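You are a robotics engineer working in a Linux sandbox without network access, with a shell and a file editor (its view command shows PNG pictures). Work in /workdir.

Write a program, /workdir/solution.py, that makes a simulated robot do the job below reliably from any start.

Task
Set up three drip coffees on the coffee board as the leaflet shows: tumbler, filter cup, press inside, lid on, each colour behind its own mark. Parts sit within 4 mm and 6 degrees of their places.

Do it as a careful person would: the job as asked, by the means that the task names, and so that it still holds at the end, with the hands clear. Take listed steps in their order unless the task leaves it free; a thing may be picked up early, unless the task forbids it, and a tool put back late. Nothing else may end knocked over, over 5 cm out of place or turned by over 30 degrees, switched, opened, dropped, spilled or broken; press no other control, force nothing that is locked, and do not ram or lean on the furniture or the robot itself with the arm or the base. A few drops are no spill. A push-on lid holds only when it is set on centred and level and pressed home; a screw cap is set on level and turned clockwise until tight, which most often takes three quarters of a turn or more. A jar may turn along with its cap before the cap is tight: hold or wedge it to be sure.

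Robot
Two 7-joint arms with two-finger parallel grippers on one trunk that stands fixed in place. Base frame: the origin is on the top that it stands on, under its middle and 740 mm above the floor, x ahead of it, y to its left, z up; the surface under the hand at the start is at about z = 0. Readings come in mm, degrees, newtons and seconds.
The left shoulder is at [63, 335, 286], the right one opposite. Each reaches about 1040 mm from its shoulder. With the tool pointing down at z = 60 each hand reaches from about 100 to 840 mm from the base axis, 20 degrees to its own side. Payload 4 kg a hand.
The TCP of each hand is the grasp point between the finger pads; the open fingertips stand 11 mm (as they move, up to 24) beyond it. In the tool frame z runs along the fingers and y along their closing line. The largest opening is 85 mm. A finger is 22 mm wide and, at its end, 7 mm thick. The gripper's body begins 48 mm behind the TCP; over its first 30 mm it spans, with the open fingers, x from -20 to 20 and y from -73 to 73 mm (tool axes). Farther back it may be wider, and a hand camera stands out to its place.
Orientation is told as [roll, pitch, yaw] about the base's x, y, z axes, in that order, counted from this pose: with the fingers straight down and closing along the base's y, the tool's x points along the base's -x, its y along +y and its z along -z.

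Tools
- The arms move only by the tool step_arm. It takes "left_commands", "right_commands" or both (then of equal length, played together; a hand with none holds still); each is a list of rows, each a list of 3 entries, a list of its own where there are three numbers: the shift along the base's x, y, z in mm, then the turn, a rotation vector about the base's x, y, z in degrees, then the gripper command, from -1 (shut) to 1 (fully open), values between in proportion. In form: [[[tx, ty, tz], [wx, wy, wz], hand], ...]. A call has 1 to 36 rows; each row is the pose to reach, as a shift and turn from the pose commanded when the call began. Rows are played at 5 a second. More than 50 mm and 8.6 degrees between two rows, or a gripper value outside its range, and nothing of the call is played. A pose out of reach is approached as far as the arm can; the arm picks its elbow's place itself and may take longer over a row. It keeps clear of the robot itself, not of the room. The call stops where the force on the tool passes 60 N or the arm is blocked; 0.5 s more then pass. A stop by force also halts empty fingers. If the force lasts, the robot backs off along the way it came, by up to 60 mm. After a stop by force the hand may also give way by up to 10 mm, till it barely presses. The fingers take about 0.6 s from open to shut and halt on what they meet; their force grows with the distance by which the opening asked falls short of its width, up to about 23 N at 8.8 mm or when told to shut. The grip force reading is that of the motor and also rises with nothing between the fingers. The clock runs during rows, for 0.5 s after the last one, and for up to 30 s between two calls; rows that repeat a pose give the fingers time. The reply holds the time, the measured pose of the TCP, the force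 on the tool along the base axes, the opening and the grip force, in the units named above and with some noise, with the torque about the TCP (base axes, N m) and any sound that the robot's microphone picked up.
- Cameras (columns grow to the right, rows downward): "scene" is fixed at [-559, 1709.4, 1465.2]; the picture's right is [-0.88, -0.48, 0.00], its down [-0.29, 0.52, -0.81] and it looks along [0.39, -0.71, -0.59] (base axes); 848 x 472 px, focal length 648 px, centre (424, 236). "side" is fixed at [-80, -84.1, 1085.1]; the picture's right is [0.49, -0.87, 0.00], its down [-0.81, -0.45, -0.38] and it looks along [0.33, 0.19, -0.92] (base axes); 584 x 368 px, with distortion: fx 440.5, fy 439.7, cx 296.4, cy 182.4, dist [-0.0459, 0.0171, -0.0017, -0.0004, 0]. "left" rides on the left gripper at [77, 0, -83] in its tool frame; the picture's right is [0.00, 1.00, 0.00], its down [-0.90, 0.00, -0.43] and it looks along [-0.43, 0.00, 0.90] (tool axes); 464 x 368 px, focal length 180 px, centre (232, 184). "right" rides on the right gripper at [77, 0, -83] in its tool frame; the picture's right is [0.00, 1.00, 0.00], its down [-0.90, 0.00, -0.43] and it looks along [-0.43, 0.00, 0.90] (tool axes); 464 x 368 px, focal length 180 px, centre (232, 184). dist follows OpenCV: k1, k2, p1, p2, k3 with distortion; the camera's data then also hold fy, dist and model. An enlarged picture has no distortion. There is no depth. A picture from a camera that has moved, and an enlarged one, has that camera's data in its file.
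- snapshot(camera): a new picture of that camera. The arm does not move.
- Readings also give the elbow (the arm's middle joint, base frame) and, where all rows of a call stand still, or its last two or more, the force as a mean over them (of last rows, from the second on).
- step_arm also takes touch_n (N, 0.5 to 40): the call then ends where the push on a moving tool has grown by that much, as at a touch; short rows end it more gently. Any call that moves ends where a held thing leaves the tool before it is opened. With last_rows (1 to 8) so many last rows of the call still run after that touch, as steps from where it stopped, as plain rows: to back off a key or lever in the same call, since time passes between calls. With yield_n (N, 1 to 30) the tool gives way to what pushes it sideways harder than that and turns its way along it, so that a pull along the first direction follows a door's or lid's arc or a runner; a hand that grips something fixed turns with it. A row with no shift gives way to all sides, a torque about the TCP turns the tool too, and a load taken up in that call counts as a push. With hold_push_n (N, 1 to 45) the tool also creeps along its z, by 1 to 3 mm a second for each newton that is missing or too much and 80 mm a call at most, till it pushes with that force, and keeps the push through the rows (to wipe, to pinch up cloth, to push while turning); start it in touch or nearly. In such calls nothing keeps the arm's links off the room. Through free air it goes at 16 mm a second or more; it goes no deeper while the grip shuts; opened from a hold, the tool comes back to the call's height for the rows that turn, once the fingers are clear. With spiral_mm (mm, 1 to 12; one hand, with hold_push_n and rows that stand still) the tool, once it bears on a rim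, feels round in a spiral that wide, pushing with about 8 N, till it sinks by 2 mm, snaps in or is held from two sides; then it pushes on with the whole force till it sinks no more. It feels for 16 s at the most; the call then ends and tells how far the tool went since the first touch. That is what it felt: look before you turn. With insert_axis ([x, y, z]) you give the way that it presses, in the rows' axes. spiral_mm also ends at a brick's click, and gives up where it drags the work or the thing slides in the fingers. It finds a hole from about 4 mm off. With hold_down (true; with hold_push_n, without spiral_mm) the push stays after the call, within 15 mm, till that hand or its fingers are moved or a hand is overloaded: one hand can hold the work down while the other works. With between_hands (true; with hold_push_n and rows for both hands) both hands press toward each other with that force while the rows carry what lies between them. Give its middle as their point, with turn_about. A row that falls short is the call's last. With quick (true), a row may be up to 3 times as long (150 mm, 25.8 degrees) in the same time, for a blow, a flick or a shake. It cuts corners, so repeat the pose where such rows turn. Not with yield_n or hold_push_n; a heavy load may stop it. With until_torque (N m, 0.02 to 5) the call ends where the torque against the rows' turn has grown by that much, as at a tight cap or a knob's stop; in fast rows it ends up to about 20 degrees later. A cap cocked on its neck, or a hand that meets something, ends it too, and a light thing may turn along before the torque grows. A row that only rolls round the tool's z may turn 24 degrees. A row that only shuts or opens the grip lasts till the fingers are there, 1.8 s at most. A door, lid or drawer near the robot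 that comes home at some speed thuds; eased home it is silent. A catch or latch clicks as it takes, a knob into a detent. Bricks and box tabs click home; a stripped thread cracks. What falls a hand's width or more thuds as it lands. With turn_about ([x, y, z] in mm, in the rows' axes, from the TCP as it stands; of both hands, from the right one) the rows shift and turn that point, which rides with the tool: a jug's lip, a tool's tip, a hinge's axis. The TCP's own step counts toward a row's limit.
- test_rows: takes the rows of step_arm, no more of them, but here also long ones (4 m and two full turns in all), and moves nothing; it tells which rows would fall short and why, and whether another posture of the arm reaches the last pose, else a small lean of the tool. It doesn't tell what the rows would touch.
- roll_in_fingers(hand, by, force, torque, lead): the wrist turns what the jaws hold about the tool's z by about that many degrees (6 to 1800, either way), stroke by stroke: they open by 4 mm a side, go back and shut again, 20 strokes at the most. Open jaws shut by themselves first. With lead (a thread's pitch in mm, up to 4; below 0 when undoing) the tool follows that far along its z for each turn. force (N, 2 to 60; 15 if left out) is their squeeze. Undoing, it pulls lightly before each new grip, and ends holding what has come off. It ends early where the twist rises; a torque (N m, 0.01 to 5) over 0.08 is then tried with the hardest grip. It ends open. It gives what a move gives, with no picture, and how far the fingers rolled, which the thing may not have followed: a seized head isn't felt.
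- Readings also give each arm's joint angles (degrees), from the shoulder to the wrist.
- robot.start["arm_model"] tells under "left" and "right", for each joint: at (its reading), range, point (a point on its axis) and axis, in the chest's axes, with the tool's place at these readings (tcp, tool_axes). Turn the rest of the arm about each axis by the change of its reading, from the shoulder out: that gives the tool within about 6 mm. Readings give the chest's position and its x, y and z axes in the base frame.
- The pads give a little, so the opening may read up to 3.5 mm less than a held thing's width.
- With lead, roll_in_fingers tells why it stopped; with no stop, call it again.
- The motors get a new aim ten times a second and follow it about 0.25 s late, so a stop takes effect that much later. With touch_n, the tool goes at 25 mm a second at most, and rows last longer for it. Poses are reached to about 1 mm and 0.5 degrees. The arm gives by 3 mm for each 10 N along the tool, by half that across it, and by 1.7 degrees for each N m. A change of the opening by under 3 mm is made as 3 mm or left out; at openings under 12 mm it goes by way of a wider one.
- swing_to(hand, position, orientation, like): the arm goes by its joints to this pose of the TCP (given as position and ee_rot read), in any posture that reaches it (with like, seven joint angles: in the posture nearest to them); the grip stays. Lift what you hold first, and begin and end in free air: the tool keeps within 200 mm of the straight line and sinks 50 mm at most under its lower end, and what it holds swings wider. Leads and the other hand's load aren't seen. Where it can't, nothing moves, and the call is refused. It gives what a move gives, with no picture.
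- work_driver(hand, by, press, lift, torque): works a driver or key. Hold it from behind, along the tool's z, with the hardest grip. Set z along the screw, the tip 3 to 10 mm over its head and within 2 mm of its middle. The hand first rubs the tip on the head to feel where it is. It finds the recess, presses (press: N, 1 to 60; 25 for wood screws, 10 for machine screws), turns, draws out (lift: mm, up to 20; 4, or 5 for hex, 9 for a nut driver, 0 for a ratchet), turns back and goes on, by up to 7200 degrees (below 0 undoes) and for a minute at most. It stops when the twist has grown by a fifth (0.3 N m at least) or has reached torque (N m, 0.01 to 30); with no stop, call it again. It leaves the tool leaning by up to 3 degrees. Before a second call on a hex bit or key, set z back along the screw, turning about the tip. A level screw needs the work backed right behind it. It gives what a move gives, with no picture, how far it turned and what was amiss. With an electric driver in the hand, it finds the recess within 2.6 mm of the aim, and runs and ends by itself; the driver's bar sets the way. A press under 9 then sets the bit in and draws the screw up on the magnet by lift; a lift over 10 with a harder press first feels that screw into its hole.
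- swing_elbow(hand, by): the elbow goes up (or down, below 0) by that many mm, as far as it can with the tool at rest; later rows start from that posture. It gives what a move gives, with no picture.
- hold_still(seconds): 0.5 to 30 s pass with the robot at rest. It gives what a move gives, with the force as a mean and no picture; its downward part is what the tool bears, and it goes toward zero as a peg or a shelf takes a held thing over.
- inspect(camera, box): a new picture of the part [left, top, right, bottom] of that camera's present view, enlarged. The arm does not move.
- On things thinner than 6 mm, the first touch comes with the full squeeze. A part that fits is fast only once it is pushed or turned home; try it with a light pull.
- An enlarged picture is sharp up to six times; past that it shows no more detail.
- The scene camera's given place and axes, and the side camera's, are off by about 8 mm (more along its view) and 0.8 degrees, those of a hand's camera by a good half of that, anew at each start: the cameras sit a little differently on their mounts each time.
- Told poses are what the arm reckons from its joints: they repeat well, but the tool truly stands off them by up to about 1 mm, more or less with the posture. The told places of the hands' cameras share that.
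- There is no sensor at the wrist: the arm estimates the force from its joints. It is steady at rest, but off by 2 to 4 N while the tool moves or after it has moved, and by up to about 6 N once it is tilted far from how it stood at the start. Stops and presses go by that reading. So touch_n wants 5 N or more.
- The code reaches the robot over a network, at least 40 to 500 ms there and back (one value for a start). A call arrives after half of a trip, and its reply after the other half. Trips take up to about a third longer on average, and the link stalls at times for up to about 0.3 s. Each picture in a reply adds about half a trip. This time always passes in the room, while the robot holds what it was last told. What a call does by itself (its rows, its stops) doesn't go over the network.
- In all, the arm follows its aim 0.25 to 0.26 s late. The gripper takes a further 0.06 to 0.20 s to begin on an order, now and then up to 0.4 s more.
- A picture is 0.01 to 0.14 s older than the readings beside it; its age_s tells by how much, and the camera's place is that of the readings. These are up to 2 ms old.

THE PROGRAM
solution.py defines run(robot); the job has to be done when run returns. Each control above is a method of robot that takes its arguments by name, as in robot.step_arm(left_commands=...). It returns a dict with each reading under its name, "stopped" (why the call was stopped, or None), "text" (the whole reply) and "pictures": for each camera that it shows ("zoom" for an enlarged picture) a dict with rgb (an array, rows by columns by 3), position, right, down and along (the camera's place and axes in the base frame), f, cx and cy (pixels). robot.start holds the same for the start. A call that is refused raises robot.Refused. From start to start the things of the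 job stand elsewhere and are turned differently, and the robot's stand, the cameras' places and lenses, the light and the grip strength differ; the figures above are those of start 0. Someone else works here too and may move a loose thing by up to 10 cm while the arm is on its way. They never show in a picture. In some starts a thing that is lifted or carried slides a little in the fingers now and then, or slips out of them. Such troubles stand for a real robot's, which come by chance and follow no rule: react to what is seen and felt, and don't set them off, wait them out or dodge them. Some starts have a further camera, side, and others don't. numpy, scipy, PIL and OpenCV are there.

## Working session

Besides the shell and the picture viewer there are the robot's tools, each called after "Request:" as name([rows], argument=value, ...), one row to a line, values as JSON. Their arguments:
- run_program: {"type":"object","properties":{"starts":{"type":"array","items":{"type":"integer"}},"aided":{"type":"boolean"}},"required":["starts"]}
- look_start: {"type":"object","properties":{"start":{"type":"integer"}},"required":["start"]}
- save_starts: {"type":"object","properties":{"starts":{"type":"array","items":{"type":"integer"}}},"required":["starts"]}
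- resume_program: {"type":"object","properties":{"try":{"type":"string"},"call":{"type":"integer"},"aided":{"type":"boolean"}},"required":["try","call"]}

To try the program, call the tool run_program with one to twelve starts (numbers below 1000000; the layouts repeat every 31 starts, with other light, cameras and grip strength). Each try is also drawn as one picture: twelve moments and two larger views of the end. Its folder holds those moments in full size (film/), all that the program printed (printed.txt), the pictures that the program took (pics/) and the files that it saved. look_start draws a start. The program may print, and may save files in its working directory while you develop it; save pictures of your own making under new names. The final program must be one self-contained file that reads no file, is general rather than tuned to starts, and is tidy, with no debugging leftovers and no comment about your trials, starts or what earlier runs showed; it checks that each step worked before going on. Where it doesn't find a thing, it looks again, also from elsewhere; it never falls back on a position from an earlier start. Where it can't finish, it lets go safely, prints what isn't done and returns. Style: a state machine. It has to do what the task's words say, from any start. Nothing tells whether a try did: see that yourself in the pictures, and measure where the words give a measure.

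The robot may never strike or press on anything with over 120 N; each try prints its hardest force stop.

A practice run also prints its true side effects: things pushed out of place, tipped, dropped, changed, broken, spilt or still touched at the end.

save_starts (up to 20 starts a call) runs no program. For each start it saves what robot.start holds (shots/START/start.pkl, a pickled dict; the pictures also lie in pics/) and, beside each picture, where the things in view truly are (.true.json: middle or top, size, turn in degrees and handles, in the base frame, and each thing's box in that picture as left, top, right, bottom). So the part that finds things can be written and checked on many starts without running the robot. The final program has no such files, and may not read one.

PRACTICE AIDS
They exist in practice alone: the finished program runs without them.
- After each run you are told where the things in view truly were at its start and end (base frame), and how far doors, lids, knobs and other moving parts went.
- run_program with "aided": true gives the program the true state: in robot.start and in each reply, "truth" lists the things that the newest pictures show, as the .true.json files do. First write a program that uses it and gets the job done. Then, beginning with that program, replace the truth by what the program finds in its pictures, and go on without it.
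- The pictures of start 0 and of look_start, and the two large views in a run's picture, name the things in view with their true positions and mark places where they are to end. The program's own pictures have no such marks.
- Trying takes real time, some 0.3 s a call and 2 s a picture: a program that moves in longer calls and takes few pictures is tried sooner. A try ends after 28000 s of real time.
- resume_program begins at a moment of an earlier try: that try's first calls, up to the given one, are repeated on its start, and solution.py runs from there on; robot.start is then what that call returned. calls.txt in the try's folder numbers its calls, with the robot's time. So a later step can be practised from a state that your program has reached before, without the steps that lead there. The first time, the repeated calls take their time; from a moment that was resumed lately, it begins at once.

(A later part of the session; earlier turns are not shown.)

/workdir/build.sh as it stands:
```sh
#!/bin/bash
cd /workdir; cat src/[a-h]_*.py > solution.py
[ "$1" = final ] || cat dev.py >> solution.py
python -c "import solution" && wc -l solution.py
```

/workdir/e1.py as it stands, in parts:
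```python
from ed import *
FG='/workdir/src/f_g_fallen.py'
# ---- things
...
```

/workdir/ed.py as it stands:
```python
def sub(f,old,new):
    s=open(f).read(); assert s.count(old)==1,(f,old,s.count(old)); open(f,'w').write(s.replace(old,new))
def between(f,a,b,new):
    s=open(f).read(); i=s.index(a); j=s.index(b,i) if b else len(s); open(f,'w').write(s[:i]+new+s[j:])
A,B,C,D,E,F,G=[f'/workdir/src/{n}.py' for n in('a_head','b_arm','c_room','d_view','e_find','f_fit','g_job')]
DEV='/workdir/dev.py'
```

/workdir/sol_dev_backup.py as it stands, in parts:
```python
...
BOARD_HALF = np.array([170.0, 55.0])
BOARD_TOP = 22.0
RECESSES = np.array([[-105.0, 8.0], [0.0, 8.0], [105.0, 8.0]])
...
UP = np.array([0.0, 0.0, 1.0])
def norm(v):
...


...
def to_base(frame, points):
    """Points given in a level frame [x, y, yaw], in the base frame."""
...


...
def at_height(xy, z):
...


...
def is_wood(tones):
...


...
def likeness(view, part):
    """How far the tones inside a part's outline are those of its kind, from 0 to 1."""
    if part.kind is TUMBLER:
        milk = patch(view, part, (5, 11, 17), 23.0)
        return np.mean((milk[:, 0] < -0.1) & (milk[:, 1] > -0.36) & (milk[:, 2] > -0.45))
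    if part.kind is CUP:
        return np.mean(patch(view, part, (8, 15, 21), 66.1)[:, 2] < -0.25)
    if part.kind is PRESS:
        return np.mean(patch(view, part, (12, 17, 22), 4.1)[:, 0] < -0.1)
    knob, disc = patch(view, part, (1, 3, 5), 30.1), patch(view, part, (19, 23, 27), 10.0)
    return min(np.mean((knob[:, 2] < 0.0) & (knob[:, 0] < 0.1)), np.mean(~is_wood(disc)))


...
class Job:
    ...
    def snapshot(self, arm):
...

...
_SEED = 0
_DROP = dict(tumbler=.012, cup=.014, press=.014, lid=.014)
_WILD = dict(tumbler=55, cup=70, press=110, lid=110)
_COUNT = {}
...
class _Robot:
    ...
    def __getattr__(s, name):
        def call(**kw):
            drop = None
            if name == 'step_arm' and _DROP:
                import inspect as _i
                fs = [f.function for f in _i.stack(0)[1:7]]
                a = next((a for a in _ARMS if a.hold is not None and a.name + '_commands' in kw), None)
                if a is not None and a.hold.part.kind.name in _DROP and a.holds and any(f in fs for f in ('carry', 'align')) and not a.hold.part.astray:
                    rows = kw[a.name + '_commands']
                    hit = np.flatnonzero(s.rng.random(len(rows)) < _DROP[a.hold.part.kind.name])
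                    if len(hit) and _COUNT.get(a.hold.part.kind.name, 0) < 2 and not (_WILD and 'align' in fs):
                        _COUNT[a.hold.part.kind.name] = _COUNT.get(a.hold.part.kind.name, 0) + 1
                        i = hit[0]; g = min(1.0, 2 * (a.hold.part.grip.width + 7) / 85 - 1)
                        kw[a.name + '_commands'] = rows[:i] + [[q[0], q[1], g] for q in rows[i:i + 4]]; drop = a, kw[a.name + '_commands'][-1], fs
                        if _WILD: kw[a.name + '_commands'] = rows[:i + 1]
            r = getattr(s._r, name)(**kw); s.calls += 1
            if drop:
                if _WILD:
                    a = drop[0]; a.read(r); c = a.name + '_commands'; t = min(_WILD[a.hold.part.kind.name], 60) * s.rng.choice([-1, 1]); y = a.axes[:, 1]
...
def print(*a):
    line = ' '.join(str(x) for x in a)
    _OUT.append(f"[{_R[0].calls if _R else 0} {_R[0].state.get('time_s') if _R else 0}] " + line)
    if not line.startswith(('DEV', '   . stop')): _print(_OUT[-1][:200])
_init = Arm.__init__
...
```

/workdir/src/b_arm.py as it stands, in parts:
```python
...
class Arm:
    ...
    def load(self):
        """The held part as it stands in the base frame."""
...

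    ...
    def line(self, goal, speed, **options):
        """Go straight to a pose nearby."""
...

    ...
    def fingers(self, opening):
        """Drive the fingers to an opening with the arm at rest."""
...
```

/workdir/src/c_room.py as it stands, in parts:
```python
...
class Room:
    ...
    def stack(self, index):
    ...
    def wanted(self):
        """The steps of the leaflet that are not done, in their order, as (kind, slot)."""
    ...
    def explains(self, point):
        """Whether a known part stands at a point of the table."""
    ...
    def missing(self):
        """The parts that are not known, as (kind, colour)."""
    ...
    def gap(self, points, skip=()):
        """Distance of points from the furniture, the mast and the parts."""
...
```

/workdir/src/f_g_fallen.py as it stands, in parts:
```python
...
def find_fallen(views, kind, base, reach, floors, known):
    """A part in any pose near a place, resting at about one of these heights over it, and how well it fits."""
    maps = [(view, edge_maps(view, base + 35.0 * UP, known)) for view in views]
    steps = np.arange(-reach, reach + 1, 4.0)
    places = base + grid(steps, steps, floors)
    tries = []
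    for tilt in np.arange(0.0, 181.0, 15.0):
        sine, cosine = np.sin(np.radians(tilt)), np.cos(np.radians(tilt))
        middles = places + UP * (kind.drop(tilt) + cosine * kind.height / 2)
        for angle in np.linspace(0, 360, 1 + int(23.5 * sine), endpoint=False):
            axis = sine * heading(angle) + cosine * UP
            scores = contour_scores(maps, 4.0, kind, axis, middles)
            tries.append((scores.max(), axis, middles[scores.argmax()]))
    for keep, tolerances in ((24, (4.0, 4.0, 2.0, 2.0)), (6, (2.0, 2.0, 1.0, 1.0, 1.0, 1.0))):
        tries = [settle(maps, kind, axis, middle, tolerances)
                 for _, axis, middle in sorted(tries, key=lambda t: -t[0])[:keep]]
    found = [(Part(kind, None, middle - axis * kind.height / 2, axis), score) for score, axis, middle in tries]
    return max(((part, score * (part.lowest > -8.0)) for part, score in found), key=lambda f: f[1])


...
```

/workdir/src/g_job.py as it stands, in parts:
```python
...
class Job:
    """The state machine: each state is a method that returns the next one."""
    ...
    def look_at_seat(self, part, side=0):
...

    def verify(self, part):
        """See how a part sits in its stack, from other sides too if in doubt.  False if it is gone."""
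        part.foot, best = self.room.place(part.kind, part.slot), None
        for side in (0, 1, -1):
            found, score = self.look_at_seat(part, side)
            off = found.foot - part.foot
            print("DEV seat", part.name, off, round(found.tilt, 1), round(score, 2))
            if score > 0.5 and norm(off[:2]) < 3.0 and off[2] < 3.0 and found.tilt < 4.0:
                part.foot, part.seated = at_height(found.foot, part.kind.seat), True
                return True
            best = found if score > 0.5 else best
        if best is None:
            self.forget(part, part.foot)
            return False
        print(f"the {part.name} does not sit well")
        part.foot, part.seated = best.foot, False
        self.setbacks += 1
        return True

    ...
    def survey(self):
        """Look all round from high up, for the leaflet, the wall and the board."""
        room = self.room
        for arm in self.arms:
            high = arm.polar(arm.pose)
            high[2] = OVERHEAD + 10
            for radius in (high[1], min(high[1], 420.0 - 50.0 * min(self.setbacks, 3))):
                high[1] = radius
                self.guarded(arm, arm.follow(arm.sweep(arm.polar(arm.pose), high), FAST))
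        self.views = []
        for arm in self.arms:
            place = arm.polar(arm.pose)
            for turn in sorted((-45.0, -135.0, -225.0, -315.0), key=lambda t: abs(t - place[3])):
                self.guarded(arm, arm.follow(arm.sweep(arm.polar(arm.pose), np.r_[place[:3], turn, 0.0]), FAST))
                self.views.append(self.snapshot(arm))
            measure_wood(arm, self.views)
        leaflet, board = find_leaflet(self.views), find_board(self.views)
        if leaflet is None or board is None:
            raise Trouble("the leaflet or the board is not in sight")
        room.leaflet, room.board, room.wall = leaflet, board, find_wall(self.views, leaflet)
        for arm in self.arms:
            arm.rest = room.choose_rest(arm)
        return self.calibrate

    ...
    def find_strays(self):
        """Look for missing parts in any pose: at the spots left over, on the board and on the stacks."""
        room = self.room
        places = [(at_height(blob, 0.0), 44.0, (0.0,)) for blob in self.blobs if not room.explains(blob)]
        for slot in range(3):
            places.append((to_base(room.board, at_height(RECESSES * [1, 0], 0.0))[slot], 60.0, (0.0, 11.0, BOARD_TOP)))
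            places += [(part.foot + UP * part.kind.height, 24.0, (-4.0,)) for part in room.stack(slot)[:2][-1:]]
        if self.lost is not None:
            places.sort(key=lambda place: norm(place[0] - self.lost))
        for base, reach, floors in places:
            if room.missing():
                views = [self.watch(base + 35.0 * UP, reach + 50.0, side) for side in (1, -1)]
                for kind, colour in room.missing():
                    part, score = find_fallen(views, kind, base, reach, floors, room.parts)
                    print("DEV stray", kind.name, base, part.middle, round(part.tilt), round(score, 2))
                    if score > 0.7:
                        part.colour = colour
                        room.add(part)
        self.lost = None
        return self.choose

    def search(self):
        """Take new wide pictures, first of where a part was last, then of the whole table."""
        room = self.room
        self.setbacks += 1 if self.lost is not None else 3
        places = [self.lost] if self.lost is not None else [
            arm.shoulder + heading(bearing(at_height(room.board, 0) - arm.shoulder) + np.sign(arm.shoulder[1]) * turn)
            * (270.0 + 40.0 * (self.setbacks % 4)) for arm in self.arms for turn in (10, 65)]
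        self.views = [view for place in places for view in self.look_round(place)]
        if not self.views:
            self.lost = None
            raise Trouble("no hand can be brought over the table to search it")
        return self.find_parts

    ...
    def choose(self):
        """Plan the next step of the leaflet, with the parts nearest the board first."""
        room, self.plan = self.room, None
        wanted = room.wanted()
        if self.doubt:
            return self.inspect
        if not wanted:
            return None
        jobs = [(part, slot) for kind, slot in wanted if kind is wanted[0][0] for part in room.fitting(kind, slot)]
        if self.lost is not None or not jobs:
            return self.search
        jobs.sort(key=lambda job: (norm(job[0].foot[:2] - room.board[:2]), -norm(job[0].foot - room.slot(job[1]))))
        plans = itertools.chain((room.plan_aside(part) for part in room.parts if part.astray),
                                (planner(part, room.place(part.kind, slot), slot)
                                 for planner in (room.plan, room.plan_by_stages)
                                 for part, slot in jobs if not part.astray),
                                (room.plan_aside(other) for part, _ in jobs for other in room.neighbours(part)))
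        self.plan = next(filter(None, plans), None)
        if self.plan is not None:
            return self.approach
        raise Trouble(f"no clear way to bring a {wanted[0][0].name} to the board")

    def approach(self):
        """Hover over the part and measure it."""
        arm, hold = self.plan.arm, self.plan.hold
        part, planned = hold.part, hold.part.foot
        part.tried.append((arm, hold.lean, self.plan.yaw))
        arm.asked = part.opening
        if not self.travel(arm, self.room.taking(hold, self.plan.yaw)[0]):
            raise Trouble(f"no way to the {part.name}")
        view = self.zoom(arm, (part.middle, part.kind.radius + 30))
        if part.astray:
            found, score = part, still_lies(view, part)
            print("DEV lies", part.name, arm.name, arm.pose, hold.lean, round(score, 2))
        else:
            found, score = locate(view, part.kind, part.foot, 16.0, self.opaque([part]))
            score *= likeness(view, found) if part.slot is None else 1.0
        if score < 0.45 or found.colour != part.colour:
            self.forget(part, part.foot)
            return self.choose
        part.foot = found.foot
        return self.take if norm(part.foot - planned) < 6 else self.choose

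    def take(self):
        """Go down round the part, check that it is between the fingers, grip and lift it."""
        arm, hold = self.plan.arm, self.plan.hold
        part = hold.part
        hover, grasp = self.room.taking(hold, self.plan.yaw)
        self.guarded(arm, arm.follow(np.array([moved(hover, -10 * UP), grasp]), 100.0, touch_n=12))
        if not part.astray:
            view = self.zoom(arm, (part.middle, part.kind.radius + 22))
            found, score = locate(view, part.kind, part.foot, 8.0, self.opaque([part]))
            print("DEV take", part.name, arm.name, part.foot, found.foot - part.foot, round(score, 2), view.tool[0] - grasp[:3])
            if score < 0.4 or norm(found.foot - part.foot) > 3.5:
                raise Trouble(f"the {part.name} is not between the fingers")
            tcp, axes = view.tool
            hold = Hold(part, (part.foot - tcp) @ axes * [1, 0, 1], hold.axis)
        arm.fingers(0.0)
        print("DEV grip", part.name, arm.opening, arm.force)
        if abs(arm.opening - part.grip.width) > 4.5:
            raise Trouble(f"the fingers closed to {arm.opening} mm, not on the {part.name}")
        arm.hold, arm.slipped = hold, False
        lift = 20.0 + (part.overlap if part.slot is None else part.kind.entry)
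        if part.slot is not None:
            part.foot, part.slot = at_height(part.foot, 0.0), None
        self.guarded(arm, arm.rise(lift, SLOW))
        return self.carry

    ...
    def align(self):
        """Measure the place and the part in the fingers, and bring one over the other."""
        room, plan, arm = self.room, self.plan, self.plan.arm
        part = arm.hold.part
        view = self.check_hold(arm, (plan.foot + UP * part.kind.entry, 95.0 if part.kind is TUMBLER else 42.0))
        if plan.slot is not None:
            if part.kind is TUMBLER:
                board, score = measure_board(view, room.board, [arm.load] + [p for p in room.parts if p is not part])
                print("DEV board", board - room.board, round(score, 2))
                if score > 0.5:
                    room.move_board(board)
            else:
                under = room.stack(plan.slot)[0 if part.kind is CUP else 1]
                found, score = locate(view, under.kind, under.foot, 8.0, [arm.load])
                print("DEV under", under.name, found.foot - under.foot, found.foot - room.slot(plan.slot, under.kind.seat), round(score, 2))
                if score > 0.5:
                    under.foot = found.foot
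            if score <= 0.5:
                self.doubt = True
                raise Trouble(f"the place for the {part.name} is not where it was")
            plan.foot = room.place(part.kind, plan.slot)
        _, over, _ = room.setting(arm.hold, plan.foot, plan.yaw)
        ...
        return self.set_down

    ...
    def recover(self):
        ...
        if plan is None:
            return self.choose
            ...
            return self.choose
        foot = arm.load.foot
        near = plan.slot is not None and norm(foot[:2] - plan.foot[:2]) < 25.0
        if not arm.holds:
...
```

```bash
cd /workdir && sed -n '156,162p' runs/016_start29/calls.txt; cp solution.py sol_dev_backup.py; cat > solution.py <<'E'
def run(robot):
    s=robot.start
    print(s['stopped'], s['left_opening'], s['left_grasp_force'], s['left_position'], [l for l in s['text'].split('\n') if 'sound' in l or 'heard' in l])
    r=robot.snapshot(camera='left')
    print([t for t in r['truth'] if 'tumbler' in t['name']])
    for i in range(2):
        r=robot.hold_still(seconds=0.5); print(r['left_opening'],r['left_grasp_force'])
    r=robot.snapshot(camera='left')
    print([t for t in r['truth'] if 'tumbler' in t['name']])
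E
```

```text
156 285.8 s inspect
157 288.0 s step_arm
158 290.6 s step_arm
159 294.6 s step_arm
160 296.9 s step_arm
161 299.5 s step_arm
162 301.5 s step_arm
```

Request:
resume_program(try="016_start29", call=158, aided=true)

```text
start 29: the program ran to its end; ended at 294 s after 4 calls; force stops 0; side effects: none; picture: runs/017_start29/film.png
truly, at the start (base frame, mm): coffee board middle [282.0, 48.0, 11.0], turned 64.0 degrees; milk tumbler middle [351.0, 283.0, 39.0], turned -89.0 degrees; filter cup middle [372.0, -321.0, 33.0], turned -89.0 degrees; filter press middle [261.0, 273.0, 15.0], turned -97.0 degrees; filter lid middle [236.0, -393.0, 15.0], turned -55.0 degrees; milk tumbler middle [384.0, 375.0, 39.0], turned -95.0 degrees; filter cup middle [506.0, -422.0, 33.0], turned -99.0 degrees; filter press middle [227.0, 383.0, 15.0], turned -100.0 degrees; filter lid middle [208.0, -197.0, 15.0], turned 130.0 degrees; milk tumbler middle [472.0, 421.0, 39.0], turned -128.0 degrees; filter cup middle [426.0, -215.0, 33.0], turned 173.0 degrees; filter press middle [333.0, 485.0, 15.0], turned -53.0 degrees; filter lid middle [313.0, -225.0, 15.0], turned -72.0 degrees; leaflet middle [547.0, 91.0, 133.0], turned -89.0 degrees
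truly, at the end (base frame, mm): coffee board middle [282.0, 48.0, 11.0], turned 64.0 degrees; milk tumbler middle [228.0, -44.0, 51.0], turned -135.0 degrees; filter cup middle [372.0, -321.0, 33.0], turned -89.0 degrees; filter press middle [261.0, 273.0, 15.0], turned -97.0 degrees; filter lid middle [236.0, -393.0, 15.0], turned -55.0 degrees; milk tumbler middle [275.0, 52.0, 51.0], turned 175.0 degrees; filter cup middle [506.0, -422.0, 33.0], turned -99.0 degrees; filter press middle [227.0, 383.0, 15.0], turned -100.0 degrees; filter lid middle [208.0, -197.0, 15.0], turned 130.0 degrees; milk tumbler middle [434.0, 354.0, 27.0], turned -143.0 degrees; filter cup middle [426.0, -215.0, 33.0], turned 173.0 degrees; filter press middle [333.0, 485.0, 15.0], turned -53.0 degrees; filter lid middle [313.0, -225.0, 15.0], turned -72.0 degrees; leaflet middle [547.0, 91.0, 133.0], turned -89.0 degrees
stopped in row 10 (left hand): the held thing left the tool; the commanded pose is now the measured one 31.2 2.8 [473.1, 421.0, 117.4] []
[{'name': 'milk tumbler', 'centre': [228.0, -44.0, 51.0], 'size': [58.0, 58.0, 78.0], 'yaw': -135.0, 'tilt': 0, 'foot_top_z': [12.0, 90.0]}, {'name': 'milk tumbler', 'centre': [275.0, 52.0, 51.0], 'size': [58.0, 58.0, 78.0], 'yaw': 175.0, 'tilt': 0, 'foot_top_z': [12.0, 90.0]}, {'name': 'milk tumbler', 'centre': [434.0, 354.0, 27.0], 'size': [58.0, 58.0, 78.0], 'yaw': -143.0, 'tilt': 87, 'foot_top_z': [-5.0, 59.0]}]
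0.0 31.2
0.0 30.4
[{'name': 'milk tumbler', 'centre': [228.0, -44.0, 51.0], 'size': [58.0, 58.0, 78.0], 'yaw': -135.0, 'tilt': 0, 'foot_top_z': [12.0, 90.0]}, {'name': 'milk tumbler', 'centre': [275.0, 52.0, 51.0], 'size': [58.0, 58.0, 78.0], 'yaw': 175.0, 'tilt': 0, 'foot_top_z': [12.0, 90.0]}, {'name': 'milk tumbler', 'centre': [434.0, 354.0, 27.0], 'size': [58.0, 58.0, 78.0], 'yaw': -143.0, 'tilt': 87, 'foot_top_z': [-5.0, 59.0]}]
```

```bash
cd /workdir && cat > e6.py <<'E'
from ed import *
FG='/workdir/src/f_g_fallen.py'
between(G,'''    def verify(self''','''        if best is None:''','''    def verify(self, part):
        """See how a part sits in its stack, from other sides too if in doubt.  False if it is gone."""
        place, best = self.room.place(part.kind, part.slot), None
        for side in (0, 1, -1):
            found, score = self.look_at_seat(part, side)
            off = found.foot - place
            print("DEV seat", part.name, off, round(found.tilt, 1), round(score, 2))
            if score > 0.5 and norm(off[:2]) < (4.0 if part.seated else 3.0) and off[2] < 3.0 and found.tilt < 4.0:
                if not part.seated:
                    part.foot, part.seated = at_height(found.foot, part.kind.seat), True
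                return True
            best = found if score > 0.5 else best
''')
sub(G,'''        foot = arm.load.foot
        near =''','''        arm.fingers(0.0)
        foot = arm.load.foot
        near =''')
sub(G,'''            self.doubt = True
            if near:''','''            self.doubt |= norm(foot[:2] - room.board[:2]) < BOARD_HALF[0] + 90.0
            if near:''')
between(G,'''        room = self.room
        self.setbacks += 1 if self.lost''','''        places = [self.lost] if''','''        room = self.room
        self.setbacks += 1 if self.lost is not None else 3
        room.parts = [part for part in room.parts
                      if part.slot is not None or self.lost is not None and norm((part.foot - self.lost)[:2]) > 120]
''')
between(G,'''        places = [(at_height(blob, 0.0), 44.0''','''            if room.missing():
                views''','''        places = []
        for slot, middle in enumerate(to_base(room.board, at_height(RECESSES * [1, 0], 0.0))):
            places.append((middle, 60.0, (0.0, 11.0, BOARD_TOP)))
            places += [(part.foot + UP * part.kind.height, 24.0, (-4.0,)) for part in room.stack(slot)[:2][-1:]]
        if self.lost is not None:
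            places.sort(key=lambda place: norm(place[0] - self.lost))
        spots = [(at_height(blob, 0.0), 52.0, (0.0,)) for blob in self.blobs if not room.explains(blob)]
        for base, reach, floors in spots + places:
''')
sub(G,"if score > 0.7:\n                        part.colour","if score > 0.6:\n                        part.colour")
sub(FG,"np.arange(0.0, 181.0, 15.0)","np.arange(0.0, 136.0, 15.0)")
sub(FG,"score * (part.lowest > -8.0))","score * (part.lowest > -10.0 and part.tilt < 150.0))")
between(G,'''        if self.plan is not None:
            return self.approach''','''    def approach''','''        if self.plan is None:
            print(f"no clear way to bring a {wanted[0][0].name} to the board")
            return self.search
        return self.approach

''')
sub(F,"np.mean(~is_wood(disc)))","np.mean(~is_wood(disc)),\n               np.mean(norm(disc - np.median(knob, 0)) > 0.3))")
E
python e6.py; ./build.sh; cat evalid.py | head -40
```

```text
1938 solution.py
from lib import *
import collections
np.set_printoptions(precision=2)
ims=[]; ST=collections.defaultdict(list); FA=[]
for run in sys.argv[1:]:
    arms,V,L=load(run)
    for a in arms: measure_wood(a,V[:8])
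    for v in V:
        l=v.log; v.mount=l['mounts'][v.arm.name]
        if not l['truth'] or not ('zoom<approach' in l['tag'] or 'watch<find' in l['tag']): continue
        p,A=v.camera(); d=A@np.r_[(np.array([232,184])-v.centre)/v.f,1]; g=p+d*((25-p[2])/d[2])
        ts=[t for t in l['truth'] if ('filter' in t['name'] or 'milk' in t['name'])]
        tr=min(ts,key=lambda t:norm((t['centre']-g)[:2]))
        wide='watch' in l['tag']
        ok=norm((tr['centre']-g)[:2])<36 and tr['tilt']<5 and tr['foot_top_z'][0]<2
        if not wide and not ok: continue
        guess=at_height(g if wide else np.array(tr['centre'])+[3,-2,0],0)
        res=[]
        for k in ORDER:
            q,s=locate(v,k,guess,36. if wide else 16.); lk=likeness(v,q); right=ok and k.name in tr['name']
            if right: ST[q.name].append((s,lk,s*lk,norm((q.foot-tr['centre'])[:2]))); mine=(q,s,lk)
            elif not any(k.name in t['name'] and norm((q.foot-t['centre'])[:2])<4 for t in ts): FA.append((round(s*lk,2),k.name,tr['name'] if ok else None,run[4:],l['call']))
        if ok and mine[1]*mine[2]<float(os.environ.get('T',.45)) and len(ims)<12:
            q=mine[0]; im=draw(v,part_model(q.kind,q.foot,q.axis)[0],hide=[q] if q.kind is not TUMBLER else ())
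            cv2.putText(im,f"{run[4:]} {l['call']} {q.name} {mine[1]:.2f} {mine[2]:.2f}",(4,360),0,.5,(255,255,255)); ims.append(im)
for k,x in sorted(ST.items()): x=np.array(x); print(k,len(x),'min',x.min(0)[:3],'med',np.median(x,0),'maxerr',x[:,3].max().round(1))
print([(float(f[0]),*f[1:]) for f in sorted(FA,key=lambda f:-f[0])[:8]])
if ims: mont(ims,4,'v/a.png',.8)
```

```bash
cd /workdir && (timeout 570 python evalid.py 011_start{3,5,6,7,8,10} 016_start30 > r0.txt 2>&1 & timeout 570 python evalid.py 011_start{11,12,14,15,16,22} 016_start25 016_start29 > r1.txt 2>&1; wait); cat r0.txt r1.txt
```

```text
gold cup 19 min [0.64 1.   0.64] med [0.87 1.   0.87 0.96] maxerr 1.8
gold lid 14 min [0.82 0.98 0.82] med [0.97 1.   0.97 0.95] maxerr 1.9
press 52 min [0.96 1.   0.96] med [1.   1.   1.   1.09] maxerr 4.4
red cup 14 min [0.59 1.   0.59] med [0.84 1.   0.84 1.42] maxerr 2.3
red lid 14 min [0.77 1.   0.77] med [0.97 1.   0.97 0.88] maxerr 2.5
silver cup 16 min [0.61 1.   0.61] med [0.87 1.   0.87 1.  ] maxerr 1.9
silver lid 15 min [0.75 0.98 0.75] med [0.94 1.   0.94 0.76] maxerr 1.8
tumbler 45 min [0.53 0.92 0.53] med [0.83 1.   0.82 0.84] maxerr 2.6
[(0.41, 'lid', 'filter cup', 'start30', 291), (0.36, 'press', 'milk tumbler', 'start30', 148), (0.34, 'press', 'milk tumbler', 'start5', 131), (0.32, 'press', 'milk tumbler', 'start5', 152), (0.32, 'press', 'milk tumbler', 'start10', 181), (0.3, 'press', 'milk tumbler', 'start8', 119), (0.3, 'press', 'milk tumbler', 'start10', 168), (0.29, 'press', 'filter cup', 'start3', 90)]
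gold cup 18 min [0.65 1.   0.65] med [0.85 1.   0.85 0.64] maxerr 1.3
gold lid 14 min [0.75 0.99 0.75] med [0.94 1.   0.94 0.71] maxerr 1.6
press 50 min [0.95 1.   0.95] med [1.   1.   1.   0.91] maxerr 2.8
red cup 18 min [0.57 1.   0.57] med [0.89 1.   0.89 0.78] maxerr 1.8
red lid 14 min [0.61 1.   0.61] med [0.96 1.   0.96 0.66] maxerr 1.9
silver cup 16 min [0.73 1.   0.73] med [0.89 1.   0.89 1.06] maxerr 2.2
silver lid 14 min [0.86 1.   0.86] med [0.96 1.   0.96 0.44] maxerr 1.4
tumbler 47 min [0.51 0.88 0.51] med [0.85 1.   0.84 0.94] maxerr 1.8
[(0.52, 'lid', 'filter cup', 'start29', 264), (0.37, 'press', 'milk tumbler', 'start29', 204), (0.36, 'tumbler', None, 'start29', 455), (0.35, 'press', 'milk tumbler', 'start12', 137), (0.35, 'tumbler', None, 'start29', 447), (0.34, 'tumbler', None, 'start25', 383), (0.33, 'lid', 'filter cup', 'start11', 104), (0.33, 'press', 'milk tumbler', 'start12', 79)]
```

```bash
cd /workdir && cat > e7.py <<'E'
from ed import *
sub(DEV,"_WILD = dict(tumbler=55, cup=70, press=110, lid=110)","_WILD = {}")
sub(DEV,"_DROP = dict(tumbler=.012, cup=.014, press=.014, lid=.014)","_DROP = dict(tumbler=.02, cup=.02, press=.02, lid=.02)\n_JOB = []")
sub(DEV,"< _DROP[a.hold.part.kind.name])","< _DROP[a.hold.part.kind.name] * np.array([1.0 if _JOB[0].room.gap(at_height(a.aim[0] + q[0], 20.0)[None], _JOB[0].room.parts)[0] < 15 else 0.1 for q in rows]))")
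sub(DEV,"name, 0) < 2 and","name, 0) < 1 and")
sub(DEV,"def run(robot):","_jinit = Job.__init__\ndef _job_init(self, *a):\n    _jinit(self, *a); _JOB[:] = [self]\nJob.__init__ = _job_init\ndef run(robot):")
sub(DEV,"if not line.startswith(('DEV', '   . stop')): _print","if not line.startswith(('DEV', '   . stop', 'not done')): _print")
E
python e7.py; ./build.sh
```

```text
1943 solution.py
```

Request:
run_program(starts=[101,102,103,104,105], aided=true)

```text
start 101: the program ran to its end; ended at 756 s after 415 calls; force stops 0; side effects: none; picture: runs/018_start101/film.png
truly, at the start (base frame, mm): coffee board middle [283.0, 108.0, 11.0], turned 12.0 degrees; milk tumbler middle [420.0, 259.0, 39.0], turned -122.0 degrees; filter cup middle [450.0, -217.0, 33.0], turned -92.0 degrees; filter press middle [150.0, 255.0, 15.0], turned -89.0 degrees; filter lid middle [144.0, -201.0, 15.0], turned -87.0 degrees; milk tumbler middle [480.0, 442.0, 39.0], turned -95.0 degrees; filter cup middle [266.0, -392.0, 33.0], turned -60.0 degrees; filter press middle [293.0, 362.0, 15.0], turned -58.0 degrees; filter lid middle [160.0, -56.0, 15.0], turned 60.0 degrees; milk tumbler middle [383.0, 549.0, 39.0], turned -60.0 degrees; filter cup middle [361.0, -111.0, 33.0], turned -87.0 degrees; filter press middle [223.0, 558.0, 15.0], turned -103.0 degrees; filter lid middle [321.0, -209.0, 15.0], turned -65.0 degrees; leaflet middle [630.0, 116.0, 133.0], turned -86.0 degrees
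truly, at the end (base frame, mm): coffee board middle [283.0, 108.0, 11.0], turned 12.0 degrees; milk tumbler middle [178.0, 95.0, 51.0], turned -158.0 degrees; filter cup middle [179.0, 96.0, 117.0], turned -31.0 degrees; filter press middle [384.0, 139.0, 127.0], turned -119.0 degrees; filter lid middle [179.0, 97.0, 159.0], turned -72.0 degrees; milk tumbler middle [281.0, 115.0, 51.0], turned -155.0 degrees; filter cup middle [282.0, 116.0, 117.0], turned 45.0 degrees; filter press middle [179.0, 95.0, 127.0], turned -118.0 degrees; filter lid middle [281.0, 116.0, 159.0], turned 45.0 degrees; milk tumbler middle [384.0, 138.0, 51.0], turned 149.0 degrees; filter cup middle [385.0, 138.0, 117.0], turned -57.0 degrees; filter press middle [282.0, 116.0, 127.0], turned 152.0 degrees; filter lid middle [385.0, 139.0, 159.0], turned -35.0 degrees
[127 229.1] carry: the tumbler left the fingers
[129 233.2] the tumbler is not where it was
[251 463.0] carry: the gold cup left the fingers
[253 467.0] the gold cup is not where it was
[415 755.9] three drip coffees are set up
[415 755.9] dev: calls 415 pictures 104 robot time 755.9 cpu 51

start 102: the program ran to its end; ended at 960 s after 594 calls; force stops 0; side effects: none; picture: runs/018_start102/film.png
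truly, at the start (base frame, mm): coffee board middle [252.0, 170.0, 11.0], turned -4.0 degrees; milk tumbler middle [348.0, 331.0, 39.0], turned -95.0 degrees; filter cup middle [452.0, -199.0, 33.0], turned -7.0 degrees; filter press middle [250.0, 378.0, 15.0], turned 54.0 degrees; filter lid middle [235.0, -308.0, 15.0], turned -110.0 degrees; milk tumbler middle [398.0, 461.0, 39.0], turned -119.0 degrees; filter cup middle [380.0, -348.0, 33.0], turned -106.0 degrees; filter press middle [141.0, 424.0, 15.0], turned -62.0 degrees; filter lid middle [131.0, 28.0, 15.0], turned -60.0 degrees; milk tumbler middle [418.0, 560.0, 39.0], turned -65.0 degrees; filter cup middle [321.0, 31.0, 33.0], turned -117.0 degrees; filter press middle [251.0, 543.0, 15.0], turned -75.0 degrees; filter lid middle [146.0, -68.0, 15.0], turned -79.0 degrees; leaflet middle [556.0, 113.0, 133.0], turned -89.0 degrees
truly, at the end (base frame, mm): coffee board middle [252.0, 170.0, 11.0], turned -4.0 degrees; milk tumbler middle [357.0, 171.0, 51.0], turned 64.0 degrees; filter cup middle [148.0, 187.0, 117.0], turned 38.0 degrees; filter press middle [358.0, 172.0, 127.0], turned 10.0 degrees; filter lid middle [149.0, 188.0, 159.0], turned -79.0 degrees; milk tumbler middle [147.0, 186.0, 51.0], turned 136.0 degrees; filter cup middle [253.0, 180.0, 117.0], turned -46.0 degrees; filter press middle [254.0, 182.0, 127.0], turned 164.0 degrees; filter lid middle [253.0, 181.0, 159.0], turned -15.0 degrees; milk tumbler middle [253.0, 179.0, 51.0], turned -155.0 degrees; filter cup middle [358.0, 171.0, 117.0], turned -90.0 degrees; filter press middle [148.0, 187.0, 127.0], turned 165.0 degrees; filter lid middle [358.0, 172.0, 159.0], turned -84.0 degrees
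[127 201.9] carry: the tumbler left the fingers
[129 205.6] the tumbler is not where it was
[268 443.8] carry: the red cup left the fingers
[270 446.1] the red cup is not where it was
[498 818.0] carry: the red lid left the fingers
[500 821.7] the red lid is not where it was
[594 960.2] three drip coffees are set up
[594 960.2] dev: calls 594 pictures 137 robot time 960.2 cpu 76

start 103: the program ran to its end; ended at 754 s after 462 calls; force stops 0; side effects: none; picture: runs/018_start103/film.png
truly, at the start (base frame, mm): coffee board middle [275.0, 147.0, 11.0], turned -79.0 degrees; milk tumbler middle [435.0, 373.0, 39.0], turned -54.0 degrees; filter cup middle [374.0, -204.0, 33.0], turned -96.0 degrees; filter press middle [284.0, 385.0, 15.0], turned -86.0 degrees; filter lid middle [199.0, -335.0, 15.0], turned -116.0 degrees; milk tumbler middle [444.0, 475.0, 39.0], turned -89.0 degrees; filter cup middle [401.0, -356.0, 33.0], turned -79.0 degrees; filter press middle [186.0, 463.0, 15.0], turned -76.0 degrees; filter lid middle [113.0, -96.0, 15.0], turned 38.0 degrees; milk tumbler middle [353.0, 531.0, 39.0], turned 120.0 degrees; filter cup middle [452.0, -32.0, 33.0], turned -71.0 degrees; filter press middle [222.0, 595.0, 15.0], turned -129.0 degrees; filter lid middle [145.0, -201.0, 15.0], turned -25.0 degrees; leaflet middle [637.0, 60.0, 133.0], turned -91.0 degrees
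truly, at the end (base frame, mm): coffee board middle [275.0, 147.0, 11.0], turned -79.0 degrees; milk tumbler middle [302.0, 46.0, 51.0], turned -115.0 degrees; filter cup middle [263.0, 253.0, 117.0], turned -51.0 degrees; filter press middle [303.0, 47.0, 127.0], turned -161.0 degrees; filter lid middle [263.0, 252.0, 159.0], turned -145.0 degrees; milk tumbler middle [283.0, 149.0, 51.0], turned -164.0 degrees; filter cup middle [284.0, 149.0, 117.0], turned -33.0 degrees; filter press middle [263.0, 253.0, 127.0], turned 163.0 degrees; filter lid middle [284.0, 149.0, 159.0], turned -7.0 degrees; milk tumbler middle [263.0, 252.0, 51.0], turned 45.0 degrees; filter cup middle [303.0, 47.0, 117.0], turned -57.0 degrees; filter press middle [284.0, 149.0, 127.0], turned 110.0 degrees; filter lid middle [302.0, 46.0, 159.0], turned -37.0 degrees
[142 229.6] carry: the tumbler left the fingers
[144 233.3] the tumbler is not where it was
[390 647.2] align: the red lid left the fingers
[462 753.8] three drip coffees are set up
[462 753.8] dev: calls 462 pictures 112 robot time 753.8 cpu 60

start 104: the program ran to its end; ended at 1363 s after 758 calls; force stops 0; side effects: none; picture: runs/018_start104/film.png
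truly, at the start (base frame, mm): coffee board middle [177.0, 163.0, 11.0], turned 178.0 degrees; milk tumbler middle [370.0, 418.0, 39.0], turned -35.0 degrees; filter cup middle [372.0, -121.0, 33.0], turned -94.0 degrees; filter press middle [174.0, 396.0, 15.0], turned -63.0 degrees; filter lid middle [182.0, -88.0, 15.0], turned -89.0 degrees; milk tumbler middle [363.0, 546.0, 39.0], turned 68.0 degrees; filter cup middle [417.0, -242.0, 33.0], turned -75.0 degrees; filter press middle [146.0, 585.0, 15.0], turned -57.0 degrees; filter lid middle [190.0, 21.0, 15.0], turned -100.0 degrees; milk tumbler middle [310.0, 707.0, 39.0], turned -113.0 degrees; filter cup middle [376.0, 9.0, 33.0], turned -99.0 degrees; filter press middle [259.0, 551.0, 15.0], turned -61.0 degrees; filter lid middle [261.0, -123.0, 15.0], turned -88.0 degrees; leaflet middle [568.0, 223.0, 133.0], turned -98.0 degrees
truly, at the end (base frame, mm): coffee board middle [177.0, 163.0, 11.0], turned 178.0 degrees; milk tumbler middle [73.0, 160.0, 51.0], turned -150.0 degrees; filter cup middle [281.0, 150.0, 117.0], turned 30.0 degrees; filter press middle [177.0, 155.0, 127.0], turned 177.0 degrees; filter lid middle [281.0, 151.0, 159.0], turned -103.0 degrees; milk tumbler middle [177.0, 156.0, 51.0], turned -18.0 degrees; filter cup middle [177.0, 156.0, 117.0], turned 45.0 degrees; filter press middle [281.0, 150.0, 127.0], turned 168.0 degrees; filter lid middle [177.0, 155.0, 159.0], turned -69.0 degrees; milk tumbler middle [282.0, 150.0, 51.0], turned 55.0 degrees; filter cup middle [72.0, 161.0, 117.0], turned 21.0 degrees; filter press middle [72.0, 160.0, 127.0], turned 152.0 degrees; filter lid middle [72.0, 161.0, 159.0], turned -165.0 degrees
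[120 196.3] take: the tumbler left the fingers
[122 200.1] the tumbler is not where it was
[237 419.6] carry: the silver cup left the fingers
[239 423.6] the silver cup is not where it was
[438 759.5] take: the silver cup is not between the fingers
[444 775.5] the silver cup is not where it was
[458 804.6] take: the silver cup is not between the fingers
[466 825.0] take: the silver cup is not between the fingers
[610 1124.5] no clear way to bring a lid to the board
[665 1220.3] carry: the red lid left the fingers
[667 1224.1] the red lid is not where it was
[758 1363.3] three drip coffees are set up
[758 1363.3] dev: calls 758 pictures 176 robot time 1363.3 cpu 193

start 105: the program ran to its end; ended at 2057 s after 1233 calls; force stops 0; side effects: none; picture: runs/018_start105/film.png
truly, at the start (base frame, mm): coffee board middle [288.0, 160.0, 11.0], turned 161.0 degrees; milk tumbler middle [360.0, 316.0, 39.0], turned -78.0 degrees; filter cup middle [366.0, -276.0, 33.0], turned -90.0 degrees; filter press middle [173.0, 334.0, 15.0], turned -170.0 degrees; filter lid middle [213.0, -384.0, 15.0], turned -86.0 degrees; milk tumbler middle [352.0, 404.0, 39.0], turned -76.0 degrees; filter cup middle [471.0, -278.0, 33.0], turned -91.0 degrees; filter press middle [265.0, 340.0, 15.0], turned -81.0 degrees; filter lid middle [275.0, -151.0, 15.0], turned -90.0 degrees; milk tumbler middle [479.0, 450.0, 39.0], turned -66.0 degrees; filter cup middle [401.0, -75.0, 33.0], turned -114.0 degrees; filter press middle [155.0, 464.0, 15.0], turned -116.0 degrees; filter lid middle [169.0, -222.0, 15.0], turned -62.0 degrees; leaflet middle [595.0, 11.0, 133.0], turned -92.0 degrees
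truly, at the end (base frame, mm): coffee board middle [288.0, 160.0, 11.0], turned 161.0 degrees; milk tumbler middle [385.0, 118.0, 51.0], turned -62.0 degrees; filter cup middle [387.0, 118.0, 117.0], turned -46.0 degrees; filter press middle [187.0, 186.0, 127.0], turned 130.0 degrees; filter lid middle [213.0, -384.0, 15.0], turned -86.0 degrees; milk tumbler middle [186.0, 186.0, 51.0], turned -136.0 degrees; filter cup middle [286.0, 152.0, 117.0], turned -45.0 degrees; filter press middle [382.0, 120.0, 126.0], turned -151.0 degrees; filter lid middle [275.0, -151.0, 15.0], turned -90.0 degrees; milk tumbler middle [286.0, 152.0, 51.0], turned -156.0 degrees; filter cup middle [187.0, 187.0, 117.0], turned -84.0 degrees; filter press middle [285.0, 152.0, 127.0], turned -41.0 degrees; filter lid middle [169.0, -222.0, 15.0], turned -62.0 degrees
 mm too high
[573 955.3] the press bears 39.8 mm too high
[574 956.7] set_down: the press does not go into its place
[610 1020.9] the press bears 38.0 mm too high
[613 1024.6] the press bears 37.5 mm too high
[616 1028.3] the press bears 37.5 mm too high
[619 1031.9] the press bears 37.3 mm too high
[622 1035.6] the press bears 36.8 mm too high
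[623 1037.2] set_down: the press does not go into its place
[660 1101.9] the press bears 38.1 mm too high
[663 1105.3] the press bears 37.9 mm too high
[666 1108.8] the press bears 38.1 mm too high
[669 1112.2] the press bears 37.9 mm too high
[672 1115.7] the press bears 38.4 mm too high
[673 1117.3] set_down: the press does not go into its place
[713 1193.3] the press bears 38.7 mm too high
[716 1196.5] the press bears 38.8 mm too high
[719 1199.7] the press bears 38.7 mm too high
[722 1203.0] the press bears 39.3 mm too high
[725 1206.4] the press bears 39.2 mm too high
[726 1207.8] set_down: the press does not go into its place
[764 1277.6] the press bears 38.4 mm too high
[767 1281.2] the press bears 38.4 mm too high
[770 1284.8] the press bears 38.2 mm too high
[773 1288.3] the press bears 38.3 mm too high
[776 1291.8] the press bears 38.1 mm too high
[777 1293.4] set_down: the press does not go into its place
[816 1360.7] the press bears 38.0 mm too high
[819 1364.2] the press bears 37.9 mm too high
[822 1367.7] the press bears 38.2 mm too high
[825 1371.1] the press bears 38.0 mm too high
[828 1374.6] the press bears 38.0 mm too high
[829 1376.2] set_down: the press does not go into its place
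[869 1451.1] the press bears 38.2 mm too high
[872 1454.6] the press bears 38.5 mm too high
[875 1458.0] the press bears 38.3 mm too high
[878 1461.6] the press bears 38.6 mm too high
[881 1465.0] the press bears 38.8 mm too high
[882 1466.4] set_down: the press does not go into its place
[919 1531.2] the press bears 38.5 mm too high
[922 1534.8] the press bears 38.3 mm too high
[925 1538.3] the press bears 38.6 mm too high
[928 1541.7] the press bears 38.5 mm too high
[931 1545.2] the press bears 39.2 mm too high
[932 1546.6] set_down: the press does not go into its place
[974 1619.5] no clear way to bring a press to the board
[1030 1712.5] no clear way to bring a press to the board
[1085 1804.2] no clear way to bring a press to the board
[1136 1890.7] no clear way to bring a press to the board
[1193 1985.5] no clear way to bring a press to the board
[1233 2056.7] dev: calls 1233 pictures 313 robot time 2056.7 cpu 281
```

```bash
cd /workdir && grep -v "bears\|DEV hold\|\. stop.*force on the tool\|DEV blob.*array\|DEV grip" runs/018_start105/dev.txt | cut -c1-160 | sed -n '1,75p'
```

```text
[39 61.9] DEV calibrate left [0.56, 5.16, 0.1, 0.6, 0.41, -0.08] [287.9 158.9 161.4] [0.99, 0.97, 1.0, 1.0] ['silver', 'gold', 'red']
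[62 99.6] DEV calibrate right [-0.3, 5.55, 4.9, -0.13, 0.26, 0.42] [288.1 160.1 161. ] [0.93, 0.88, 0.96, 0.96] ['silver', 'gold', 'red']
[120 192.4] DEV take tumbler left [359.5 314.7   0. ] [ 0.1 -0.1  0. ] 0.8 [-0.4  0.1  0.4]
[125 197.2] DEV drop tumbler carry [171.9 211.9 139.4] 0.0
[125 202.3]    . stop 125 202.3 INJECTED: the held thing left the tool [171.9, 211.9, 139.4] [146.3, -565.0, 360.6] []
[125 202.3] carry: the tumbler left the fingers
[127 206.1] the tumbler is not where it was
[132 210.9] DEV inspect [-0.4 -1.   0.4] 0.85
[145 231.1] DEV blob [ 25. -80.  12.] None
[150 237.3] DEV blob [ 25. -80.  12.] None
[158 246.2] DEV stray tumbler [ 25. -80.   0.] [ 73.6 -23.2  44.1] 42 0.31
[165 256.6] DEV stray tumbler [188.3 192.6   0. ] [232.3 213.8  62.2] 1 0.94
[169 265.7] DEV lies tumbler left [ 232.4  213.5  158.1 -208.4   -9. ] -8.0 0.97
[184 294.4] DEV take tumbler left [180.3  19.    0. ] [-0.2 -0.   0. ] 0.92 [-0.1 -0.2 -0. ]
[189 302.2] DEV board [-0.1 -0.4  0.1] 0.95
[193 310.0] DEV down tumbler [-0.   0.1  0. ] [-0.4  0.  -0.4] [-1.6 -0.6  0.6]
[196 313.9] DEV seat tumbler [-0.2 -0.7  0.4] 0.1 0.87
[202 323.3] DEV take tumbler left [351.9 402.9   0. ] [-0.2  0.2  0. ] 0.72 [-0.3 -0.4  0.4]
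[207 332.0] DEV board [ 0.3  0.6 -0.1] 1.0
[211 339.6] DEV down tumbler [-0.3  0.2 -0.2] [ 0.1  0.9 -0.3] [-0.9  1.9 -0.9]
[218 348.5] DEV seat tumbler [-0.4  0.2  0.9] 0.1 1.0
[224 359.5] DEV take tumbler left [479.1 449.4   0. ] [ 0.4 -0.1  0. ] 0.86 [-0.  -0.3  0.1]
[229 368.7] DEV board [-0.  -0.3 -0. ] 0.96
[233 376.3] DEV down tumbler [-0.2 -1.  -0. ] [-0.2  1.1 -1.1] [1.3 0.7 0.9]
[236 380.1] DEV seat tumbler [-0.  -0.1  0.2] 0.2 0.99
[246 402.2] DEV take red cup right [400.2 -73.8   0. ] [-0.4 -0.2  0. ] 0.98 [-0.2  0.4 -0.5]
[251 411.2] DEV under tumbler [0.1 1.9 0. ] [-0.3  2.1  0. ] 0.83
[255 418.9] DEV down red cup [0.3 0.7 1.1] [ 0.2 -0.4  0.2] [-0.9 -0.9 -0.9]
[258 422.7] DEV seat red cup [ 0.4 -0.  -0.8] 0.3 0.97
[265 435.0] DEV take silver cup right [ 365.7 -275.1    0. ] [-0.1 -0.1  0. ] 1.0 [-0.2 -0.2 -0. ]
[270 444.2] DEV under tumbler [-0.4  1.2  0. ] [-0.6  0.5  0. ] 0.78
[272 444.2] DEV drop silver cup align [385.1 118.6 150.2] 55.1
[272 448.9]    . stop 272 448.9 INJECTED: the held thing left the tool [185.0, 547.1, 359.6] [385.1, 118.6, 150.2] []
[272 448.9] align: the silver cup left the fingers
[277 455.5] DEV seat silver cup [ 0.4 -0.3  0.2] 0.1 0.89
[279 455.5] DEV seat silver cup [ 0.3 -0.4 -1.3] 0.3 0.85
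[280 455.5] DEV seat tumbler [0.7 1.8 1. ] 0.1 0.95
[288 473.1] DEV seat red cup [ 0.7 -1.  -1. ] 0.2 0.89
[296 490.5] the gold cup is not where it was
[310 511.6] DEV take gold cup right [ 415.5 -305.6    0. ] [-0.   0.1  0. ] 0.99 [ 0.2 -0.1 -0.3]
[315 521.6] DEV under tumbler [0.3 1.7 0. ] [0.2 1.6 0. ] 0.86
[319 529.6] DEV down gold cup [ 0.6 -0.5  0.4] [-0.1 -0.   0.5] [-1.2 -0.6  0.5]
[322 533.4] DEV seat gold cup [-0.3  0.2 -0.7] 0.2 0.93
[332 553.2] DEV take press left [264.3 338.9   0. ] [-0.1 -0.   0. ] 0.99 [ 0.2 -0.2  0.4]
[337 561.4] DEV under silver cup [-0.  -0.4  0. ] [-0.2 -0.2  0. ] 0.96
[339 561.4] DEV drop press align [386.2 116.7 202.6] 0.0
[339 565.9]    . stop 339 565.9 INJECTED: the held thing left the tool [386.2, 116.7, 202.6] [146.2, -564.0, 359.9] []
[339 565.9] align: the press left the fingers
[342 569.8] DEV seat press [-2.2  3.2 -3.2] 1.4 0.26
[347 575.8] DEV seat press [-1.4 -3.8  0.9] 1.8 0.24
[351 580.4] DEV seat press [-2.6  2.4 -0.8] 0.9 0.4
[351 580.4] the press is not where it was
[353 580.4] DEV seat silver cup [ 0.7 -2.1 -1.5] 0.2 0.98
[357 586.2] DEV seat gold cup [ 0.2 -1.  -1.1] 0.1 0.84
[358 586.2] DEV seat red cup [-0.1 -1.  -1.1] 0.2 0.98
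[373 606.8] DEV stray press [384.7 117.8 150. ] [409.9  90.8 150. ] 100 0.51
[380 614.2] DEV stray press [285.3 153.3 150. ] [317.1 133.5 171.5] 76 0.32
[388 623.5] DEV stray press [387.5 125.6   0. ] [436.5  99.6  14. ] 104 0.72
[394 645.3] DEV take press left [172.6 333.2   0. ] [-0.1  0.3  0. ] 0.98 [ 0.9  0.1 -0. ]
[403 659.0] DEV down press [-0.   0.1  0.1] [-0.2  0.5 -0.4] [0.2 1.5 2.4]
[411 676.8] DEV take press left [380.5 419.5   0. ] [-0.2 -0.   0. ] 0.98 [-0.7  0.2  0.1]
[416 685.4] DEV under red cup [ 0. -1.  0.] [0.1 1.1 0. ] 0.94
[420 694.0] DEV down press [-0.4 -0.4 -0.6] [ 0.3  0.3 -1. ] [-0.8  1.8 -0.1]
[423 697.9] DEV seat press [ 0.8 -0.5 -0.6] 0.2 1.0
[429 715.1] DEV take press left [155.  462.8   0. ] [-0.3 -0.2  0. ] 0.99 [0.4 0.1 0.1]
[439 729.8] DEV down press [-0.9  0.  -0.5] [ 0.5  0.6 -0.2] [1.8 0.9 1.5]
[447 748.6] DEV take press left [221.4 619.5   0. ] [-0.1 -0.   0. ] 0.93 [-0.5  0.4 -0.2]
[453 760.1] DEV under silver cup [ 0.4 -0.5  0. ] [ 0.2 -0.7  0. ] 0.93
[456 764.4] DEV down press [ 0.1 -0.1 -0.6] [ 0.3 -0.1 45.3] [ 0.6  0.7 -0.1]
[459 767.5] DEV down press [-0.1  0.1  1. ] [ 0.5  0.3 45.4] [0.1 0.3 0.1]
[462 770.8] DEV down press [-1.   0.1  0.1] [ 0.3  0.5 38.6] [0.3 0.5 0.4]
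[465 774.1] DEV down press [ 0.2 -1.   0.5] [ 0.3  1.1 38.2] [-0.1  0.6 -0.9]
[468 777.7] set_down: the press does not go into its place
[478 795.9] DEV down press [-0.5 -0.  -0.1] [ 0.2  1.  -0.8] [ 0.2  0.6 -0.2]
[486 807.1] DEV seat silver cup [ 0.9 -1.7 -1.1] 0.2 0.86
```

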